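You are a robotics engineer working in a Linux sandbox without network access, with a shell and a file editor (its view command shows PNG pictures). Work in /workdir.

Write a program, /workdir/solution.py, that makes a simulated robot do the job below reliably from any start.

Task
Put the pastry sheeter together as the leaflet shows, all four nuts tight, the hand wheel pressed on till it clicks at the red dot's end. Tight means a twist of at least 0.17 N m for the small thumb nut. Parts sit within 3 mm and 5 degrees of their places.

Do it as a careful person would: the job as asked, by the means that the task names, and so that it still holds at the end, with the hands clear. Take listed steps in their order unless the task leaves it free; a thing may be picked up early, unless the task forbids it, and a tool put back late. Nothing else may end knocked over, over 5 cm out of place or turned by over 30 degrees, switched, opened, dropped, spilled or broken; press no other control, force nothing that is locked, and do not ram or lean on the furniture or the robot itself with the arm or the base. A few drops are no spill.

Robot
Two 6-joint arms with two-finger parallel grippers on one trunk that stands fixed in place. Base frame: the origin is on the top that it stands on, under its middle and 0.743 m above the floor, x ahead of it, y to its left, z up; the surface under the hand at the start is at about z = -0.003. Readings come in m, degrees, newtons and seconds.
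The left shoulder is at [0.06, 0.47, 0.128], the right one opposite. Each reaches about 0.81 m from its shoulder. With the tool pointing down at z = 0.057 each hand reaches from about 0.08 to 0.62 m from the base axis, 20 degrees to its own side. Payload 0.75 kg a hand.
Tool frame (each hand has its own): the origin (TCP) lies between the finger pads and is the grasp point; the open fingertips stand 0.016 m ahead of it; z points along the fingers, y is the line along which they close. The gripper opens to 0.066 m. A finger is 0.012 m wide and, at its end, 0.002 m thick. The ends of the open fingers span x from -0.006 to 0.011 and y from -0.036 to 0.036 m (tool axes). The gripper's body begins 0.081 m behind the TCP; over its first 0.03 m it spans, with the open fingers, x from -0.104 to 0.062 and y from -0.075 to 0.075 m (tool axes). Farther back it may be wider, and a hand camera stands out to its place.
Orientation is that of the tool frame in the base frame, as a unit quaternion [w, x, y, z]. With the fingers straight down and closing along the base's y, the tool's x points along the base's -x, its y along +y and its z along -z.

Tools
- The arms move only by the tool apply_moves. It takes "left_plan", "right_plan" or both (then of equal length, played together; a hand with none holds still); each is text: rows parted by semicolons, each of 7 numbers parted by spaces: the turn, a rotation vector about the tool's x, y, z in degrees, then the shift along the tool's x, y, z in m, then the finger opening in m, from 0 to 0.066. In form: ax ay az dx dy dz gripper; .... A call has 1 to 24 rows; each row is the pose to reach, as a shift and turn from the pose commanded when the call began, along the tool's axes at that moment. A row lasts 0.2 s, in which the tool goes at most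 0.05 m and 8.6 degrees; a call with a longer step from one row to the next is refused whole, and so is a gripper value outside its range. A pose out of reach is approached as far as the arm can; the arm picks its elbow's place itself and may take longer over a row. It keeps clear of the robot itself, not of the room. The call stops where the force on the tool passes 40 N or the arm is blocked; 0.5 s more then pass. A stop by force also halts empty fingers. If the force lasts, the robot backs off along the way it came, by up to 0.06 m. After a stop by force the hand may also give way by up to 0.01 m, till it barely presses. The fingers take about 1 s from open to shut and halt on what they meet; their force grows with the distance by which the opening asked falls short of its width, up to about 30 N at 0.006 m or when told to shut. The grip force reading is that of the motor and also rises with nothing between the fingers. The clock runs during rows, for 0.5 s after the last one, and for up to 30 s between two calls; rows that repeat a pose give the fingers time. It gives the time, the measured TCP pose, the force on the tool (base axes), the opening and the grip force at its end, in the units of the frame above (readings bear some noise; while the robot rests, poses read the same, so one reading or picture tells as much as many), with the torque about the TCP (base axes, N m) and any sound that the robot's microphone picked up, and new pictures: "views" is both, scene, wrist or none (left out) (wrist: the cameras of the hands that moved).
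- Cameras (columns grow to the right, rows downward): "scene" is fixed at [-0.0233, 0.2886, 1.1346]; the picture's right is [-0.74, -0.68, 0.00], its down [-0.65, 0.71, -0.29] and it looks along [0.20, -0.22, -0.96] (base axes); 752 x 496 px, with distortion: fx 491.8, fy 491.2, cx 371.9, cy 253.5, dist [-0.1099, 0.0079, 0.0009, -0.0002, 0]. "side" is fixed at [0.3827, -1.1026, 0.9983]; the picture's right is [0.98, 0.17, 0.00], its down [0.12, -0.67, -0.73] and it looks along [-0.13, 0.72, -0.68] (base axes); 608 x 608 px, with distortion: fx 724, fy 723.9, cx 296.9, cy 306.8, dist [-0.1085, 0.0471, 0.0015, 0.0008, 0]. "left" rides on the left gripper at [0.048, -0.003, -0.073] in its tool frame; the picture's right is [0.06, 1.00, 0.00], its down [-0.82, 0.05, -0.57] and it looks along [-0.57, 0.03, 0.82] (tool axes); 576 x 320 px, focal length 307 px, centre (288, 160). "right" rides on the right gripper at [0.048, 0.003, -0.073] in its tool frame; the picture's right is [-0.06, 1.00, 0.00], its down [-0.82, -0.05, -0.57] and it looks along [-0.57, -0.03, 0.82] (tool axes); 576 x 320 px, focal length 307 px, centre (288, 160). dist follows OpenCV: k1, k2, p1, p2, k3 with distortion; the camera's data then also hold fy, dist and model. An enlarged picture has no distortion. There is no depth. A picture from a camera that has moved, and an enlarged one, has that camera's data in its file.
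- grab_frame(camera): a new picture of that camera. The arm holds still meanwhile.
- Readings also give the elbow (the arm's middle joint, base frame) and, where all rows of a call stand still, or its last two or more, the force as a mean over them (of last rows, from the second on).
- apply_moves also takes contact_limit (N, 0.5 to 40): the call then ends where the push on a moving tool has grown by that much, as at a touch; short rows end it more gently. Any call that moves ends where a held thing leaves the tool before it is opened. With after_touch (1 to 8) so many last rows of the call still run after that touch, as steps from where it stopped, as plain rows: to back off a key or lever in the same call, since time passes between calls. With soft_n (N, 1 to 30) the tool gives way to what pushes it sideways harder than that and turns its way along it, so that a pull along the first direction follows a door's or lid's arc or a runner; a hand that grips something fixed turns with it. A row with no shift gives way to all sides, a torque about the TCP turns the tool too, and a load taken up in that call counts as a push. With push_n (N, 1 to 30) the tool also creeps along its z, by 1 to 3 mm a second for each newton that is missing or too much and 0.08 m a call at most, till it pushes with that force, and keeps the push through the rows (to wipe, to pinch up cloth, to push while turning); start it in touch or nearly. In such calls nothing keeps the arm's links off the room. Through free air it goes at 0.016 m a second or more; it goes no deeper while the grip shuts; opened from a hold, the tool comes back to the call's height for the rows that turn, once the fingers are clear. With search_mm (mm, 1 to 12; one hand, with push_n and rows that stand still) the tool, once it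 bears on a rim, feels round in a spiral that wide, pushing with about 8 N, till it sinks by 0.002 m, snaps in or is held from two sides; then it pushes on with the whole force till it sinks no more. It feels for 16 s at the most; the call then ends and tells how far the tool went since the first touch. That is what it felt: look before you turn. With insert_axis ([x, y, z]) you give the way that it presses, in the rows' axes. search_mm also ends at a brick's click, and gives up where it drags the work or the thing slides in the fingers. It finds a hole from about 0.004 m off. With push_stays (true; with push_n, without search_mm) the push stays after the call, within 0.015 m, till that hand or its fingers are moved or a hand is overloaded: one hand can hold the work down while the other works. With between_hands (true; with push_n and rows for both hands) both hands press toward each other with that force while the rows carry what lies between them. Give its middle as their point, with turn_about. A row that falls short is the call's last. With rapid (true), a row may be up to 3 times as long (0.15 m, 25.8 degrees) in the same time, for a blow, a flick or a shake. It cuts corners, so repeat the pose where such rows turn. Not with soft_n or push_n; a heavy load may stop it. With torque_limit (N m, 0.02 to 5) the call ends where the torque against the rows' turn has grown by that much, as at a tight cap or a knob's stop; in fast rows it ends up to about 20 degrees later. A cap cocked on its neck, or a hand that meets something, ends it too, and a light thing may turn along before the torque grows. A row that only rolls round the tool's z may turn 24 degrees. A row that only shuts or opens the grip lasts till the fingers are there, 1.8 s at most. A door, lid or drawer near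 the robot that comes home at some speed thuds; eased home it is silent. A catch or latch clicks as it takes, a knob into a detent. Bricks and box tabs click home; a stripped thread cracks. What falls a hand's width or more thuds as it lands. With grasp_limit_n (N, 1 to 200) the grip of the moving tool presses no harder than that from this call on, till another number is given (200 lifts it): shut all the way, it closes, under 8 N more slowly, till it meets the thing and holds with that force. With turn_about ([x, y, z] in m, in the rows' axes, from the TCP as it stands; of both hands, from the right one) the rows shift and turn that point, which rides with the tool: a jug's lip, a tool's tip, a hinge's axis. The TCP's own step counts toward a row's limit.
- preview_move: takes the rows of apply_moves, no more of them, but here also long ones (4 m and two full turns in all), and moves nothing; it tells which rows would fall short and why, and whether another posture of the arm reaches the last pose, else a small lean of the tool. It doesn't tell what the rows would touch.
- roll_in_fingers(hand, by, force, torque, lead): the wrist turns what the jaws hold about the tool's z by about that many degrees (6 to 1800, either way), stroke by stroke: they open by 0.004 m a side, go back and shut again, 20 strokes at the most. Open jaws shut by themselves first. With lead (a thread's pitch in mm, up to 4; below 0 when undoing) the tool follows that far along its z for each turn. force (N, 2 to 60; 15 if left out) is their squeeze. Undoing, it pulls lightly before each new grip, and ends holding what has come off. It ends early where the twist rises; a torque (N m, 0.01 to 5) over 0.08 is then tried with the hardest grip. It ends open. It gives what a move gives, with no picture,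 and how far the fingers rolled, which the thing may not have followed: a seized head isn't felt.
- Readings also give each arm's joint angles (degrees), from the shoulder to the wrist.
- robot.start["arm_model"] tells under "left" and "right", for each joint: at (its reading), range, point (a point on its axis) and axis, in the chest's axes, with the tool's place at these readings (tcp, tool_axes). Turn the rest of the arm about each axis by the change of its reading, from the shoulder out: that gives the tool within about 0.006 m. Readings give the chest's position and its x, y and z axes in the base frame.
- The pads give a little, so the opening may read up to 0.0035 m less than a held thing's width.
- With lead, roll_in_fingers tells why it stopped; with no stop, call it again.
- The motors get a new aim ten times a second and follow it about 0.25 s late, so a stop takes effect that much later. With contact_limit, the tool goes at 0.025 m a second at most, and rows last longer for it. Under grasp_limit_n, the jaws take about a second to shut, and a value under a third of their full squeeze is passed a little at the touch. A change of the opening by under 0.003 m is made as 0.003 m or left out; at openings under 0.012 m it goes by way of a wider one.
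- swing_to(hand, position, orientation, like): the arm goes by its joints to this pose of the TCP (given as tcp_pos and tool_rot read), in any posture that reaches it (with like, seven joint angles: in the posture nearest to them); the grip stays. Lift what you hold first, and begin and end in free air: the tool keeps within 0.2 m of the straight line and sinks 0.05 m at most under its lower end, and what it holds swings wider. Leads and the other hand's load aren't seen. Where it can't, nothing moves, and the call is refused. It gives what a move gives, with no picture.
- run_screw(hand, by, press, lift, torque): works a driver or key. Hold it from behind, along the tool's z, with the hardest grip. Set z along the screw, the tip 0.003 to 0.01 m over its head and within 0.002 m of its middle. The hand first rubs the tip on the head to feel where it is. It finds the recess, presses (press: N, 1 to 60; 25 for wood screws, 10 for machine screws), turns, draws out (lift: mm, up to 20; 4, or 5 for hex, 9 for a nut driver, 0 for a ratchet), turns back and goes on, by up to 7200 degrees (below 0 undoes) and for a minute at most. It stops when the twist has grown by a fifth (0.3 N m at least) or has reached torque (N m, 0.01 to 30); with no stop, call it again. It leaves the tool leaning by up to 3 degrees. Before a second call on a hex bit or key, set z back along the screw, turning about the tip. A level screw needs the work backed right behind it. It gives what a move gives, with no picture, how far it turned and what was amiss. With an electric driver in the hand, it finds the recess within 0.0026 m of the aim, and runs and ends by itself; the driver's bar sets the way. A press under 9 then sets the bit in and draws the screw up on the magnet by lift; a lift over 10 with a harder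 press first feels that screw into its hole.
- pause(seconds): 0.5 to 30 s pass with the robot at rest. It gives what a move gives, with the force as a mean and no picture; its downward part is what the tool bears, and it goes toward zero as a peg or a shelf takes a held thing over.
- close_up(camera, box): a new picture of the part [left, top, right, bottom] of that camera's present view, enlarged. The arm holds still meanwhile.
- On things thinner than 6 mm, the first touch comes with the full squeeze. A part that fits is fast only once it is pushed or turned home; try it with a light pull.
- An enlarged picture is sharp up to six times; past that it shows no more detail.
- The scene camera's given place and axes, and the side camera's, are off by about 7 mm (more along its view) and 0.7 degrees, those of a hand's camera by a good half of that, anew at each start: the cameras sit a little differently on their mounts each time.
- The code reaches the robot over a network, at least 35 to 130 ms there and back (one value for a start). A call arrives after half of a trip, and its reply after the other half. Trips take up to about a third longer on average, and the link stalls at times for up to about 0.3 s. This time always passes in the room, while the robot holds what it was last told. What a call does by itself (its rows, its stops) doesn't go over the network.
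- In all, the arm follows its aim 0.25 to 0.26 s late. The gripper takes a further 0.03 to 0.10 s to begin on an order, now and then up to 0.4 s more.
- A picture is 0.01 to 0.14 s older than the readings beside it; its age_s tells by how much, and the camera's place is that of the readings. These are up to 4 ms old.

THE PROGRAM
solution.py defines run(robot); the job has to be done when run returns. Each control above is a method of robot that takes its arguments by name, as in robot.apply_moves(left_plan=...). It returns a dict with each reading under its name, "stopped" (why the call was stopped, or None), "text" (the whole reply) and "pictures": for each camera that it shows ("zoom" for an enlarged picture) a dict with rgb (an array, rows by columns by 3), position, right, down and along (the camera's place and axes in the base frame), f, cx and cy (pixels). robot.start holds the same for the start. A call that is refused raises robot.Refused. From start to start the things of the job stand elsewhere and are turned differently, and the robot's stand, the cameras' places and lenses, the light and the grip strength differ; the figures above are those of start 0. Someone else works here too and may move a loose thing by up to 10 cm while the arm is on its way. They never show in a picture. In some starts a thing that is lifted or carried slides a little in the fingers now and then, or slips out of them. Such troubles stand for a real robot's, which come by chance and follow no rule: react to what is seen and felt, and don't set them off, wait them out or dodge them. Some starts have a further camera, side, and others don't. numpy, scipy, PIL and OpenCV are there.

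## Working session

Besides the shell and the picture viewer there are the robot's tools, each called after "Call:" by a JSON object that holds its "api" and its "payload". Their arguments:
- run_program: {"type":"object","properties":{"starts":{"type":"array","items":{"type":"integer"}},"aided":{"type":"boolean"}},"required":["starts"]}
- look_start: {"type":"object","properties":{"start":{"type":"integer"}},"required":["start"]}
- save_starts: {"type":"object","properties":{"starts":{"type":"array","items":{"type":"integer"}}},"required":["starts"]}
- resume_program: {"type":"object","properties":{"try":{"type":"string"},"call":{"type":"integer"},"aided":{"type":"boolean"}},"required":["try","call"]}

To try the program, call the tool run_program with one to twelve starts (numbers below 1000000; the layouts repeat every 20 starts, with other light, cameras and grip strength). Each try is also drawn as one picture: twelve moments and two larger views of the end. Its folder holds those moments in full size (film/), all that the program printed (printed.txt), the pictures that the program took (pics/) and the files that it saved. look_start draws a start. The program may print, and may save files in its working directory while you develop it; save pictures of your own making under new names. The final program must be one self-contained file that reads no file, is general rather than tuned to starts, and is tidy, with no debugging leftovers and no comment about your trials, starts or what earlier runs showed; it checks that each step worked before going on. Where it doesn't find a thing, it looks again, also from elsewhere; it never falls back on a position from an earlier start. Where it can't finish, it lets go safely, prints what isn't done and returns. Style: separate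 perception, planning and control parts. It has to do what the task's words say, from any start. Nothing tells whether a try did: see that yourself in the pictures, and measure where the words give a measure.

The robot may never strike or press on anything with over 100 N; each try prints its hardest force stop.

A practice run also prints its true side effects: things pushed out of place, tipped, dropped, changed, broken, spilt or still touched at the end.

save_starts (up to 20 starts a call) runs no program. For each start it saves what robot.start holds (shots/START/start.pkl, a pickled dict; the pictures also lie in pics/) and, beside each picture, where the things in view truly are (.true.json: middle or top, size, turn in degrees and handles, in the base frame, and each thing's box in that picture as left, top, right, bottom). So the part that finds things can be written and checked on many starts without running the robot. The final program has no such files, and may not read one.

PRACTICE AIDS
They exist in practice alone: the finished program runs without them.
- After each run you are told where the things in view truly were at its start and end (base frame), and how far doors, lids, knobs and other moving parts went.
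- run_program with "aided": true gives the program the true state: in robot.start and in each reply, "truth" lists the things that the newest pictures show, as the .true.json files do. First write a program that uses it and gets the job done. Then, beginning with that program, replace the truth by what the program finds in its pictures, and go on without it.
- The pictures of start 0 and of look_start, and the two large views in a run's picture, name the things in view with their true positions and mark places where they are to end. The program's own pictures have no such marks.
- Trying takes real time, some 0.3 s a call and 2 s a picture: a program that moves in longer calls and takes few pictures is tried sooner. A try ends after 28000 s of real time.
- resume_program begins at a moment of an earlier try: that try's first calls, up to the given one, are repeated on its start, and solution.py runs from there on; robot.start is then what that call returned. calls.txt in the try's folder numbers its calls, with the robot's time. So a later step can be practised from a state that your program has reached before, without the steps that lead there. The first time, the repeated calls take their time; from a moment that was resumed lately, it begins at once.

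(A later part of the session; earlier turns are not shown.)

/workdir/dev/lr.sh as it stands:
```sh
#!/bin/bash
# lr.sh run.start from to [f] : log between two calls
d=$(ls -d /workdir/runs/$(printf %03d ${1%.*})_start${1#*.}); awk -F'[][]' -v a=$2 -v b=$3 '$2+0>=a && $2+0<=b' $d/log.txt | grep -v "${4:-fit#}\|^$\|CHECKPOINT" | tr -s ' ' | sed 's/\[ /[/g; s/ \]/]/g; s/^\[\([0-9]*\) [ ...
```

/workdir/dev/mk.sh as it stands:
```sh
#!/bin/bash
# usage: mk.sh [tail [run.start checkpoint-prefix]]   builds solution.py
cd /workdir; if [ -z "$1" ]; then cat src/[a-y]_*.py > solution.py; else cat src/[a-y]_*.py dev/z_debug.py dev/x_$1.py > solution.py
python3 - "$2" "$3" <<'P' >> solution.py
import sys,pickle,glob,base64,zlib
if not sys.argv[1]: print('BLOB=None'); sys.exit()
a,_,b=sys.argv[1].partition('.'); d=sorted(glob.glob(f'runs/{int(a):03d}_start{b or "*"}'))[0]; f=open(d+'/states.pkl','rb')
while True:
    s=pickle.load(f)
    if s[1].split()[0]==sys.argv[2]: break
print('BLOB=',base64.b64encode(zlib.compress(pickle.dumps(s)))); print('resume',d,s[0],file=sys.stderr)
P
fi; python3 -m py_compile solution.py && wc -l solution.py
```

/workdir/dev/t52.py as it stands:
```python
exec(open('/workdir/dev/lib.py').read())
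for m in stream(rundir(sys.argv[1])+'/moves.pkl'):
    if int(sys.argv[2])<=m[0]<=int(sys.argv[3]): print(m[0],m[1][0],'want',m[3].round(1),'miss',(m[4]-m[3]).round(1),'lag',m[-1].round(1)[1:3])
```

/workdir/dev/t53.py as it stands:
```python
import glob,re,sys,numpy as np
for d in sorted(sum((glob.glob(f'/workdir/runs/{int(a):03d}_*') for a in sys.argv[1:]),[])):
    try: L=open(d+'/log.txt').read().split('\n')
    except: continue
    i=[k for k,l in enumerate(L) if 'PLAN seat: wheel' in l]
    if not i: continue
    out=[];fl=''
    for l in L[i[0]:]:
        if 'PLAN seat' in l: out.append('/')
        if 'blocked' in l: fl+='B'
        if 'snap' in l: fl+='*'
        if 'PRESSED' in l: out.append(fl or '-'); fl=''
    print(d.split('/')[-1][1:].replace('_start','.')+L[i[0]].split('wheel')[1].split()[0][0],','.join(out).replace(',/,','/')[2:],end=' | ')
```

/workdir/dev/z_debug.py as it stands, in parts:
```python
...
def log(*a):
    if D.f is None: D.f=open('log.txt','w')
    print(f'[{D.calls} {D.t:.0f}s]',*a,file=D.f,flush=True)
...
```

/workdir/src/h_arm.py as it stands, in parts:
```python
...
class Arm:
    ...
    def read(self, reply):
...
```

```bash
cd /workdir && dev/lr.sh 58.91 1314 1480 | cut -c1-220 | head -90; grep -n "def wheel" -A22 src/c_parts.py; grep -n "def steel_roller\|def roller" -A14 src/c_parts.py
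```

```text
1314 PLAN pick up: wheel right lean 30 drop 0 span 0 at [.22 -.37 .02] .3s
1328 PICKED wheel w=9.9/11.4 off [.4 .1 .4 .1 -.2 .4]
1328 PLAN seat: wheel right lean 10 drop 3 span 0 at [.12 0 .04] .1s
1335 WATCH from [49 -230 114]
1340 z=70 err [-.3 0 .1 -.1 -1.2 .6] F [-1 -3 0] slip [-.3 2.2 -3.1] 
1343 z=51 err [.3 -0 -.2 -.4 .2 .9] F [-1 2 2] slip [-.3 2.3 -3.3] 
1346 z=43 err [.3 -.1 -.1 -.7 -0 -.8] F [1 1 2] slip [-.3 2.2 -3.5] 
1349 z=43 err [0 .1 -.4 .1 .4 -.5] F [1 4 -1] slip [-.4 2.3 -3.5] 
1354 PRESSED right 1N clicks 0 F [-1 0 -1]
1359 z=43 err [.1 0 .1 .9 .2 .2] F [0 -2 -2] slip [-.3 2.4 -3.5] 
1368 > apply_moves stopped in row 2 (right hand): the arm was blocked; the commanded pose is now the measured one [38 11 0 116 52 58 -120] [78 32 0 77 -16 71 89]
1370 PRESSED right 0N clicks 0 F [-0 0 3]
1375 z=43 err [.3 .1 .1 1.3 1.1 -.7] F [-1 -7 1] slip [-.3 2.6 -3.6] 
1385 > apply_moves stopped in row 3 (right hand): the arm was blocked; the commanded pose is now the measured one [38 11 0 116 52 58 -120] [78 32 0 76 -15 72 89]
1387 PRESSED right 1N clicks 0 F [-0 1 2]
1392 z=43 err [.4 -0 -.1 1.1 .4 -.4] F [-2 -4 4] slip [-1.4 3.1 -4.3] 
1402 > apply_moves stopped in row 3 (right hand): the arm was blocked; the commanded pose is now the measured one [38 11 0 116 52 58 -120] [77 33 0 76 -14 72 89]
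1404 PRESSED right -1N clicks 0 F [1 0 3]
1407 SETBACK the wheel does not go into its place
1414 PLAN seat: wheel right lean 17 drop 3 span 0 at [.12 0 .04] .2s
1421 WATCH from [26 -295 136]
1426 z=70 err [.1 0 .2 -.4 .6 1.2] F [-1 -6 -1] slip [-1.7 2.5 -3.1] 
1429 z=51 err [.2 -.1 -.2 .2 .8 -.9] F [0 0 1] slip [-1.6 2.6 -3.2] 
1432 z=43 err [.4 -0 -0 -.5 .5 -.4] F [0 0 1] slip [-1.7 2.6 -3.1] 
1436 PRESSED right 0N clicks 0 F [-1 -1 -1]
1441 z=43 err [-0 -.2 .2 1.2 .8 -.4] F [-2 -6 -1] slip [-.4 2.5 -3.1] 
1450 > apply_moves stopped in row 2 (right hand): the arm was blocked; the commanded pose is now the measured one [27 8 0 115 48 67 -124] [78 46 0 54 -16 96 85]
1452 PRESSED right 0N clicks 0 F [0 2 2]
1457 z=43 err [.2 .3 .3 1.3 .7 -1.3] F [-2 -7 0] slip [-1 2.8 -3] 
1460 z=43 err [.2 .1 .1 1.2 .4 -.7] F [0 -2 0] slip [-1.2 2.9 -3] 
1469 > apply_moves stopped in row 3 (right hand): the arm was blocked; the commanded pose is now the measured one [27 8 0 115 48 67 -124] [78 46 0 53 -16 97 86]
1471 PRESSED right 1N clicks 0 F [-1 3 4]
1476 z=43 err [.5 .1 .3 1.3 1.1 -1.3] F [0 0 -2] slip [-1.6 3.2 -2.9] 
1479 z=43 err [-.1 .1 .3 1.3 .2 .1] F [-2 -4 -4] slip [-1.7 3.3 -2.8] 
77:def wheel_solids():
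78-    return ([cylinder((-5.7, 0, 0), (5.7, 0, 0), 30, "red", 0.5),
79-             cylinder((-16.4, 0, 0), (-5.7, 0, 0), 11.5, "red"),
80-             cylinder((5.7, 0, 20.2), (31, 0, 20.2), 6.05, "black", taper=1.5)],
81-            [circle((-16.4, 0, 0), -EX, 6.9)])
82-
83-
84-def roller_rest_solids():
85-    chocks = [box((s * 33.6, s * 44.8), (y + u * 13.4, y + u * 19.6), (4.5, 11.5), "brown", 0.6)
86-              for s in SIDES for u in SIDES for y in (-35, 35)]
87-    return [box((-45.2, 45.2), (-59.3, 59.3), (0, 4.5), "brown", 0.8)] + chocks, []
88-
89-
90-def guard_holder_solids():
91-    jaws = [box((s * 38, s * 50), (u * 2.4, u * 11.9), (6, 17.6), "brown", 0.6)
92-            for s in SIDES for u in SIDES]
93-    return [box((-50, 50), (-11.9, 11.9), (0, 6), "brown", 0.8)] + jaws, []
94-
95-
96:def wheel_stand_solids():
97-    jaws = [box((s * 6.6, s * 13.9), (-26, 26), (5.7, 18.8), "brown", 0.8) for s in SIDES]
98-    return [box((-20, 20), (-35, 35), (0, 5.7), "brown", 0.8)] + jaws, []
99-
100-
101-def leaflet_solids():
102-    """The leaflet leans back along x; the lower part of its printed grid serves as marks."""
103-    up, face = np.array([0.53, 0, 0.848]), np.array([-0.848, 0, 0.53])
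104-    rules = [line(h * up - 209 * EY, h * up + 209 * EY, face) for h in (8, 90)]
105-    rules += [line(y * EY + 8 * up, y * EY + 90 * up, face) for y in (-209, -84, 42, 126, 209)]
106-    rules += [line(y * EY + 90 * up, y * EY + 178 * up, face) for y in (-209, -126, -42, 42, 126, 209)]
107-    corners = [y * EY + h * up + x * EX for y in (-218, 218) for h, x in ((0, 0), (298, 0), (0, 120))]
108-    return [polyhedron(corners, "white", 0.01, 8)], rules
109-
110-
111-SOLIDS = {
112-    "frame": frame_solids,
113-    "pan": pan_solids,
114-    "brass bearing": lambda: block_solids(18, True, False, "brass"),
115-    "steel roller": lambda: roller_solids(118, "steel"),
116-    "long end": lambda: ([cylinder((101, 0, 0), (118, 0, 0), 5, "steel", taper=1.2)], []),
117-    "short end": lambda: ([cylinder((96.5, 0, 0), (98, 0, 0), 5, "steel", taper=1.2)], []),
118-    "blue block": lambda: block_solids(39, True, True, "blue"),
48:def roller_solids(drive_end, colour):
49-    solids = [cylinder((-60, 0, 0), (60, 0, 0), 18.1, colour, 0.8, 3)]
50-    for s, end in ((-1, 98), (1, drive_end)):
51-        solids += [cylinder((s * 60, 0, 0), (s * 74.4, 0, 0), 8, "steel", taper=2.4),
52-                   cylinder((s * 74.4, 0, 0), (s * end, 0, 0), 5, "steel", taper=1.2)]
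53-    return solids, []
54-
55-
56-def board_solids():
57-    legs = [box((s * 36, s * 54), (-21.2, 21.2), (0, 40.6), "wood", 0.5) for s in SIDES]
58-    return ([box((-60, 60), (-28, 28), (40.6, 50.1), "wood", 1.5, 3)] + legs,
59-            [circle((s * 45, 0, 0), -EZ, 4.5) for s in SIDES])
60-
61-
62-def guard_solids():
--
84:def roller_rest_solids():
85-    chocks = [box((s * 33.6, s * 44.8), (y + u * 13.4, y + u * 19.6), (4.5, 11.5), "brown", 0.6)
86-              for s in SIDES for u in SIDES for y in (-35, 35)]
87-    return [box((-45.2, 45.2), (-59.3, 59.3), (0, 4.5), "brown", 0.8)] + chocks, []
88-
89-
90-def guard_holder_solids():
91-    jaws = [box((s * 38, s * 50), (u * 2.4, u * 11.9), (6, 17.6), "brown", 0.6)
92-            for s in SIDES for u in SIDES]
93-    return [box((-50, 50), (-11.9, 11.9), (0, 6), "brown", 0.8)] + jaws, []
94-
95-
96-def wheel_stand_solids():
97-    jaws = [box((s * 6.6, s * 13.9), (-26, 26), (5.7, 18.8), "brown", 0.8) for s in SIDES]
98-    return [box((-20, 20), (-35, 35), (0, 5.7), "brown", 0.8)] + jaws, []
```

```bash
cd /workdir && python3 dev/t53.py 50 51 52 53 54 55 56 57 58 | fold -w 220; ls runs/058_start91; cat dev/vf.py
```

```text
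50.33r * | 51.36r * | 51.37r * | 51.38l * | 51.39r B* | 51.41r -,* | 51.42r -,* | 51.43r B,B,B/B,B,B/B,B,B/-,-,B/B,B,B* | 51.45r * | 52.43r B,B* | 53.43r -,B,B* | 54.46l -,* | 54.47r -,* | 54.49l  | 54.50r -,* | 54.53l -
,B,B,B/-,B,B,B/-,B,B,B/-,B,B,B/-,B,B,B/-,B,B,B/-,B,B,B/-,B,B,B/-,B,B,B/-,B,B,B | 54.55l -,* | 54.60l -,* | 55.56r -,-,* | 55.58l -,-,-,* | 55.59r -,* | 55.68r -,* | 55.69l -,B* | 55.71r -,B,B,B/-,B,B,B* | 55.73l -,-,* | 
55.74r -,B* | 56.57r -,* | 56.61r -,-,-,* | 56.62r -,-,* | 56.63r -,B,B* | 56.64l -,* | 56.65r -,-,* | 56.66r -,B* | 56.67r -,* | 56.70r -,* | 56.75l -,* | 57.72r -,-,* | 57.76r -,* | 57.77r -,* | 57.78l -,* | 57.79r -,*
 | 57.80l -,* | 57.88r -,* | 57.89l -,-,B* | 57.92r -,* | 58.37r -,* | 58.41r -,* | 58.44l -,* | 58.45r -,* | 58.49l -,-,* | 58.50r -,* | 58.68r -,* | 58.83r -,B,B,B/-,B,B* | 58.91r -,B,B,B/-,B,B,B/-,B,B,B/-,B,B,B | calls.txt
end.pkl
end_scene.jpg
end_side.jpg
film
film.png
fits.pkl
log.txt
moves.pkl
pics
printed.txt
solution.py
states.pkl
"""vf.py run n[p|r] ... : montage of fits (p: prior, r: raw) -> dev/m.png"""
exec(open('/workdir/dev/lib.py').read())
ims=[]
for a in sys.argv[1:]:
    if ':' in a: F=fits_of(a[:-1]); continue
    r=thaw(F[int(a.rstrip('prw'))]); p=r['pics'][-1 if 'w' in a else 0]
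    im=np.ascontiguousarray(overlay(p,[] if 'r' in a else [(r['members'],r['prior' if 'p' in a else 'where'])],r['screens'])[::-1,::-1])
    if im.shape[1]!=1152: im=cv2.resize(im,None,fx=640/im.shape[0],fy=640/im.shape[0],interpolation=cv2.INTER_AREA)
    cv2.putText(im,f"{a} {r['score']:.2f}",(8,34),0,1.1,(255,255,0),2); ims.append(im)
n=len(ims); mont(ims,'/workdir/dev/m.png',1 if n==1 else 2 if n<=4 else 3,0,.85 if n==1 else .6 if n<=4 else .45)
```

```bash
cd /workdir && dev/mk.sh go 58.91 18 && sed -n 1355,1372p runs/058_start91/calls.txt | cut -c1-330; python3 - <<'E'
import cv2
im=cv2.imread('/workdir/runs/058_start91/film.png'); print(im.shape)
E
```

```text
3357 solution.py
1355 2240.0 s grab_frame
1356 2240.5 s close_up
1357 2241.8 s apply_moves
1358 2241.8 s grab_frame
1359 2242.2 s close_up
1360 2243.6 s apply_moves
1361 2244.5 s apply_moves
1362 2245.5 s apply_moves
1363 2246.4 s apply_moves
1364 2247.4 s apply_moves
1365 2248.3 s apply_moves
1366 2249.3 s apply_moves
1367 2250.3 s apply_moves
1368 2251.3 s apply_moves
1369 2252.1 s apply_moves
1370 2253.0 s apply_moves
1371 2253.1 s grab_frame
1372 2253.5 s close_up
(1000, 1280, 3)resume runs/058_start91 1314
```

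View /workdir/runs/058_start91/film.png

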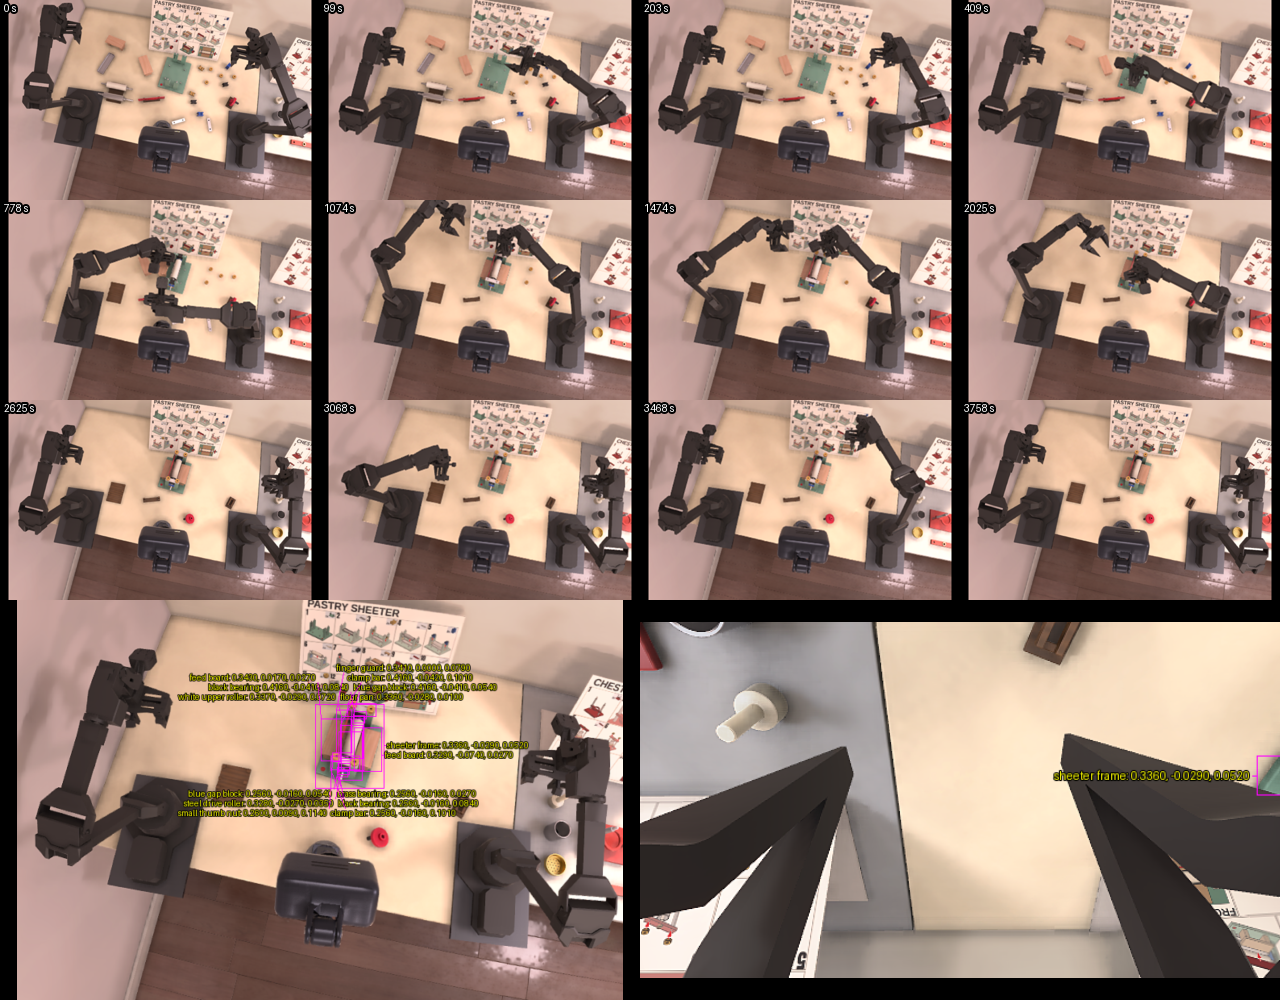

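```bash
cd /workdir && grep -l "push_n" dev/* runs/*/solution.py 2>/dev/null | head -20; ls runs | tr '\n' ' ' | fold -w 200 | head -20; grep -h "    F " runs/052_start43/log.txt | head -60
```

```text
010_start20 010_start21 010_start22 010_start23 011_start20 012_start20 012_start21 012_start22 012_start23 012_start24 012_start25 013_start20 013_start22 013_start23 013_start25 014_start20 015_star
t20 016_start20 017_start20 018_start20 018_start23 019_start23 020_start23 021_start23 022_start23 023_start20 023_start21 023_start22 023_start23 024_start23 025_start23 026_start23 027_start20 028_
start20 028_start21 028_start22 029_start20 030_start20 031_start20 032_start20 033_start20 034_start20 035_start20 036_start20 037_start20 038_start20 039_start20 040_start20 041_start20 042_start21 
042_start22 042_start26 042_start27 043_start20 044_start28 044_start29 044_start30 044_start31 044_start32 044_start33 044_start34 044_start35 045_start28 046_start33 047_start33 048_start33 049_star
t33 050_start33 051_start36 051_start37 051_start38 051_start39 051_start40 051_start41 051_start42 051_start43 051_start44 051_start45 052_start43 053_start43 054_start46 054_start47 054_start48 054_
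start49 054_start50 054_start51 054_start52 054_start53 054_start54 054_start55 054_start60 055_start56 055_start57 055_start58 055_start59 055_start68 055_start69 055_start71 055_start72 055_start73 
055_start74 056_start57 056_start61 056_start62 056_start63 056_start64 056_start65 056_start66 056_start67 056_start70 056_start75 057_start72 057_start76 057_start77 057_start78 057_start79 057_star
t80 057_start88 057_start89 057_start91 057_start92 058_start37 058_start41 058_start44 058_start45 058_start49 058_start50 058_start68 058_start69 058_start83 058_start91 [1640 2626s]     F [-3.  2.  4.] 25 [237.5  80.2  76.2]
[1641 2627s]     F [-4.  0.  6.] 10 [238.   80.   76.1]
[1642 2628s]     F [-5.  3.  7.] 19 [238.   79.7  76. ]
[1643 2629s]     F [-5.  6.  9.] 27 [238.2  79.5  76. ]
[1644 2630s]     F [-8.  4. 11.] 36 [238.4  79.2  75.8]
[1645 2631s]     F [-10.   6.  11.] 45 [238.4  78.9  75.7]
[1646 2632s]     F [-11.   6.  10.] 55 [238.4  78.6  75.6]
[1647 2633s]     F [-1. -1.  1.] 64 [237.7  78.3  76.1]
[1648 2634s]     F [-1. -2.  1.] 18 [237.5  78.1  76.2]
[1649 2635s]     F [-2. -1.  0.] 18 [237.5  78.1  76.2]
[1655 2639s]     F [-3.  2.  6.] 15 [236.4  81.1  74.9]
[1656 2640s]     F [-5.  1.  7.] 13 [236.8  80.2  74.4]
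[1657 2641s]     F [-7.  3. 10.] 23 [236.9  80.1  74.3]
[1658 2642s]     F [-10.   3.  11.] 35 [237.   79.8  74.2]
[1659 2644s]     F [-10.   8.  14.] 46 [237.1  79.6  74.2]
[1660 2644s]     F [-14.   6.  12.] 58 [237.2  79.4  74.2]
[1661 2646s]     F [ 0. -2.  1.] 68 [238.1  78.1  75.2]
[1662 2646s]     F [-1. -3.  1.] 18 [238.   78.1  75.3]
[1663 2648s]     F [-1. -1. -0.] 18 [238.   78.1  75.3]
```

```bash
cd /workdir && cat > dev/t54.py <<'E'
import glob,re,sys,numpy as np
for d in sorted(sum((glob.glob(f'/workdir/runs/{int(a):03d}_*') for a in sys.argv[1:]),[])):
    try: L=open(d+'/log.txt').read().split('\n')
    except: continue
    i=[k for k,l in enumerate(L) if 'PLAN seat: wheel' in l]
    if not i: continue
    out=[]; last=None; w=[l for l in L[:i[0]] if 'PICKED wheel' in l][-1].split('w=')[1].split()[0]
    for l in L[i[0]:]:
        if ' err [' in l: last=l.split('err [')[1].split(']')[0].split()[3]
        if 'blocked' in l: last+='B'
        if 'snap' in l: last+='*'
        if 'PRESSED' in l: out.append(last); last=''
    n=int(d.split('start')[-1])
    print(d.split('/')[-1][1:].replace('_start','.'),f'L{n%20}',L[i[0]].split('wheel')[1].split('drop')[0],w,' '.join(out[1:9]))
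E
python3 dev/t54.py 54 55 56 57 58 | sort -k2,2V
```

```text
54.60 L0  left lean 10  10.0/11.3 2.1*
57.80 L0  left lean 10  9.8/11.3 0.8*
56.61 L1  right lean 0  10.4/12.2 -0.8 0. 2.2*
58.41 L1  right lean 0  10.6/12.2 1.6*
56.62 L2  right lean 10  9.8/11.2 -0.4 0.4*
56.63 L3  right lean 15  11.8/13.0 1.1B 0.8B*
58.83 L3  right lean 15  11.7/13.0 1.4B 1.9B 1.8B -0.6 2.B 2.B*
56.64 L4  left lean 10  10.6/12.0 1.6*
58.44 L4  left lean 10  10.6/12.0 1.7*
56.65 L5  right lean 10  10.1/11.2 -1.2 1.6*
58.45 L5  right lean 10  9.8/11.3 1.4*
54.46 L6  left lean 18  10.1/11.7 1.1*
56.66 L6  right lean 60  10.3/11.0 1.5B*
54.47 L7  right lean 0  10.5/12.1 1.9*
56.67 L7  right lean 0  10.5/12.1 1.8*
55.68 L8  right lean 30  11.0/12.5 1.8*
57.88 L8  right lean 30  10.9/12.5 1.7*
58.68 L8  right lean 30  10.8/12.5 1.5*
54.49 L9  left lean 30  15.8/13.1 
55.69 L9  left lean 30  11.8/13.1 1.1B*
57.89 L9  left lean 30  11.7/13.2 -0.8 1.8B*
58.49 L9  left lean 30  11.9/13.1 1.3 1.3*
54.50 L10  right lean 0  11.6/13.0 1.7*
56.70 L10  right lean 0  11.8/13.1 2.4*
58.50 L10  right lean 0  11.3/13.1 1.1*
55.71 L11  right lean 10  10.1/11.4 1.8B 1.3B 1.6B 0.3 1.3B 1.3B 1.6B*
58.91 L11  right lean 10  9.9/11.4 0.9B 1.3B 1.1B -0.5 1.2B 1.2B 1.3B 1.
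57.72 L12  right lean 10  9.9/11.2 1.5 1.4*
57.92 L12  right lean 10  9.9/11.2 1.8*
54.53 L13  left lean 43  12.0/12.3 -1.B -1.8B -0.7B 1. -0.1B -0.2B 0.5B -0.
55.73 L13  left lean 45  12.0/12.3 -0.8 1.8*
55.74 L14  right lean 45  10.1/11.7 1.4B*
54.55 L15  left lean 8  10.8/12.2 1.9*
56.75 L15  left lean 45  11.3/11.5 1.2*
55.56 L16  right lean 0  10.3/11.9 0.6 2.2*
57.76 L16  right lean 0  10.4/11.9 1.3*
56.57 L17  right lean 10  10.5/12.0 0.8*
57.77 L17  right lean 10  10.6/12.0 1.8*
58.37 L17  right lean 10  10.6/12.0 1.5*
55.58 L18  left lean 10  10.4/11.9 1.8 1. 1.7*
57.78 L18  left lean 10  10.4/11.9 1.6*
55.59 L19  right lean 31  9.8/11.4 1.7*
57.79 L19  right lean 31  9.8/11.4 1.9*
```

```bash
cd /workdir && dev/lr.sh 58.41 690 800 | cut -c1-250 | head -70; cat runs/058_start41/printed.txt | head -20
```

```text
694 PICKED board w=55.5/56.3 off [-.1 .2 0 .6 0 0]
694 PLAN seat: board left lean 22 drop 7 span 0 at [0 .05 .01] 1.0s
700 WATCH from [222 -34 272]
705 z=54 err [-.3 .3 0 -1.8 -.7 .5] F [4 -3 -2] slip [.3 3 5.7] T[-.5 -0 -.5 0]
708 z=29 err [-.1 .2 -.2 1.2 -.1 -.8] F [6 -5 0] slip [.4 2.9 6.1] T[-1 -0 -1 .2]
711 z=29 err [.1 -.3 -0 1.6 -1.1 .3] F [4 -4 -1] slip [.4 2.9 6.2] T[-1.1 -.2 -.3 -0]
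714 z=29 err [-0 -.1 -0 1.4 -1.3 1.4] F [-5 4 0] slip [.4 2.8 6.3] T[-1 -.3 -.4 0]
717 z=22 err [-.1 -.1 .1 .5 -.2 1.6] F [0 -1 1] slip [.5 2.8 6.4] T[-.1 -.4 -.3 -.2]
720 z=19 err [-.1 -.2 .2 .4 -.4 -.9] F [1 -1 1] slip [.5 2.7 6.6] T[-.1 .3 -.8 -.2]
724 SEATED board [-0 .3 .1 -.1 -.5 -.1] s=.68 ok=1 T[-.2 -1.1 -.2 0]
725 PLAN pick up: board left lean 65 drop 0 span 0 at [.51 .16 .01] 1.4s
737 > apply_moves stopped in row 4 (left hand): the force on the tool passed its limit at 43 N (the readings are from after the stop); the commanded pose is now the measu
739 > apply_moves stopped in row 6 (left hand): the force on the tool passed its limit at 42 N (the readings are from after the stop); the commanded pose is now the measu
743 > apply_moves stopped in row 4 (left hand): the force on the tool passed its limit at 47 N (the readings are from after the stop); the commanded pose is now the measu
745 > apply_moves stopped in row 7 (left hand): the force on the tool passed its limit at 46 N (the readings are from after the stop); the commanded pose is now the measu
746 SETBACK the hand does not get to the board
747 PLAN pick up: board left lean 63 drop 0 span 0 at [.51 .16 .01] 1.6s
760 > apply_moves stopped in row 4 (left hand): the force on the tool passed its limit at 42 N (the readings are from after the stop); the commanded pose is now the measu
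762 > apply_moves stopped in row 5 (left hand): the force on the tool passed its limit at 40 N (the readings are from after the stop); the commanded pose is now the measu
764 > apply_moves stopped in row 5 (left hand): the force on the tool passed its limit at 45 N (the readings are from after the stop); the commanded pose is now the measu
768 > apply_moves stopped in row 4 (left hand): the force on the tool passed its limit at 44 N (the readings are from after the stop); the commanded pose is now the measu
770 > apply_moves stopped in row 5 (left hand): the force on the tool passed its limit at 45 N (the readings are from after the stop); the commanded pose is now the measu
771 SETBACK the hand does not get to the board
772 PLAN pick up: board left lean 12 drop 0 span 0 at [.51 .16 .01] 1.8s
795 PICKED board w=17.1/18.1 off [-.1 .1 .1 .7 .1 -1.5]
795 PLAN take over: board right lean 38 drop 0 span 0 at [.17 .02 .12] 1.2s
The sheeter is put together.
```

```bash
cd /workdir && dev/lr.sh 58.41 1150 1200 | cut -c1-250 | head -30; echo; dev/lr.sh 58.50 840 900 | cut -c1-250 | head -30; echo;  dev/lr.sh 58.69 1120 1160 | cut -c1-250 | head -20
```

```text
1151 SEATED nut [0 0 50 0 0 0] s=.55 ok=1 T[159.6 76.6 -122.9 -10]
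1152 PLAN pick up: nut right lean 0 drop 0 span 0 at [.38 -.3 -.01] 1.0s
1178 SETBACK the hand does not get to the nut
1180 PLAN pick up: nut right lean 0 drop 0 span 0 at [.38 -.3 -.01] 1.1s
1192 PICKED nut w=21.3/22.7 off [.2 -.1 -0 -.2 -.1 .1]
1192 PLAN seat: nut right lean 0 drop 0 span 145 at [.09 -.03 .12] .1s
1198 WATCH from [24 -262 199]

842 z=31 err [-.4 .1 .1 .5 -.6 -.9] F [0 2 -3] slip [-.2 1.3 0] T[.5 .2 .9 -.1]
845 z=24 err [.2 .2 .1 -0 .1 .1] F [1 -1 0] slip [-.2 1.2 .1] T[.8 .5 1 .9]
848 z=20 err [1.4 .6 .1 -1.4 1 2.7] F [0 0 1] slip [0 1.3 -.2] T[2.1 -1.3 -1.1 -0]
851 z=27 err [-.2 .1 -0 -.3 .4 -1.9] F [-3 -3 -3] slip [-.1 1.3 0] T[.5 -0 .2 .1]
854 z=20 err [-.7 .3 0 0 -.4 0] F [1 1 2] slip [.2 .8 .3] T[.1 .1 1.2 .1]
858 SEATED board [.3 .2 .1 .4 -.7 -.3] s=.64 ok=1 T[1.3 -.8 .8 0]
859 PLAN pick up: board left lean 10 drop 0 span 0 at [.64 .33 0] 1.4s
883 SETBACK the hand does not get to the board
884 PLAN pick up: board left lean 10 drop 0 span 0 at [.64 .33 0] 1.5s

1125 PLAN pick up: nut right lean 22 drop 0 span 0 at [.43 -.24 -.01] 7.3s
1149 SETBACK the hand does not get to the nut
1159 IDENT nut [514 -235] NO
```

```bash
cd /workdir && awk -F'[][ ]' '$2>=725 && $2<=750' runs/058_start41/log.txt | cut -c1-330; python3 dev/t52.py 58.41 725 748
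```

```text
[725 991s] CHECKPOINT 725 10 board MB 403
[725 991s] PLAN pick up: board left lean 65 drop 0 span 0 at [0.51 0.16 0.01] 1.4s
[730 1005s]    fit#705 board s=0.68/0.70 n=70 st=1.0 [-1.15  1.15  0.43  1.63 -1.29 -0.82]
[732 1007s]    fit#706 board s=0.72/0.72 n=71 st=0.9 [-1.28 -0.52 -0.21  2.46 -1.43 -0.18]
[734 1008s]    fit#707 board s=0.82/0.84 n=75 st=0.9 [-0.85 -0.05 -0.29  2.42 -1.12 -0.26]
[736 1010s]    fit#708 board s=0.48/0.28 n=102 st=3.6 [-14.73  -0.09   1.67   2.43  -2.98  -0.71]
[737 1012s]    > apply_moves stopped in row 4 (left hand): the force on the tool passed its limit at 43 N (the readings are from after the stop); the commanded pose is now the measured one
[738 1012s]    fit#709 board s=0.52/0.47 n=92 st=4.2 [-14.22   1.31   1.67   2.45  -4.32  -7.39]
[739 1014s]    > apply_moves stopped in row 6 (left hand): the force on the tool passed its limit at 42 N (the readings are from after the stop); the commanded pose is now the measured one
[740 1014s]    fit#710 board s=0.53/0.40 n=60 st=2.4 [-7.92  3.61  5.93 -2.66 -2.79 -0.84]
[742 1016s]    fit#711 board s=0.52/0.35 n=94 st=3.9 [-16.29   2.04   0.5   -2.05  -6.96  -3.37]
[743 1017s]    > apply_moves stopped in row 4 (left hand): the force on the tool passed its limit at 47 N (the readings are from after the stop); the commanded pose is now the measured one
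[744 1017s]    fit#712 board s=0.48/0.33 n=96 st=4.5 [-14.35   3.68   1.38   0.27  -5.65  -7.91]
[745 1019s]    > apply_moves stopped in row 7 (left hand): the force on the tool passed its limit at 46 N (the readings are from after the stop); the commanded pose is now the measured one
[746 1019s]    fit#713 board s=0.48/0.28 n=77 st=3.3 [-13.36   1.39   1.68  -3.49  -3.74  -1.92]
[746 1019s] SETBACK the hand does not get to the board
[747 1022s] PLAN pick up: board left lean 63 drop 0 span 0 at [0.51 0.16 0.01] 1.6s
726 r want [  5.4 -37.5 118.4  -0.   99.1   5.4] miss [ 0.3  0.1 -0.2 -0.1 -0.1  0.5] lag [-0.6  0.3]
729 l want [  43.2   15.2  131.9 -156.3   33.7  -92.1] miss [-0.2 -0.3  0.3  0.2 -0.  -0.2] lag [-0.4 -0.1]
731 l want [  42.    16.8  132.4 -161.1   36.6  -88.3] miss [ 0.  -0.  -0.1 -0.  -0.3  0.1] lag [-0.2 -0.2]
733 l want [  42.7   21.5  129.3 -158.1   38.1  -90.7] miss [-0.1 -0.2  0.2 -0.3 -0.   0.4] lag [-0.3 -0.9]
735 l want [  42.    23.8  127.9 -160.3   38.4  -89. ] miss [-0.1  0.2 -0.2 -0.  -0.   0. ] lag [-0.2 -0.9]
741 l want [  41.9   30.   129.6 -166.3   55.2  -80.2] miss [-0.7 -1.4 -0.9 -0.4  1.7  0.3] lag [-0.3 -0.1]
```

```bash
cd /workdir && python3 dev/vf.py 58.41: 707 708p 708 709
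```

```text
(no output)
```

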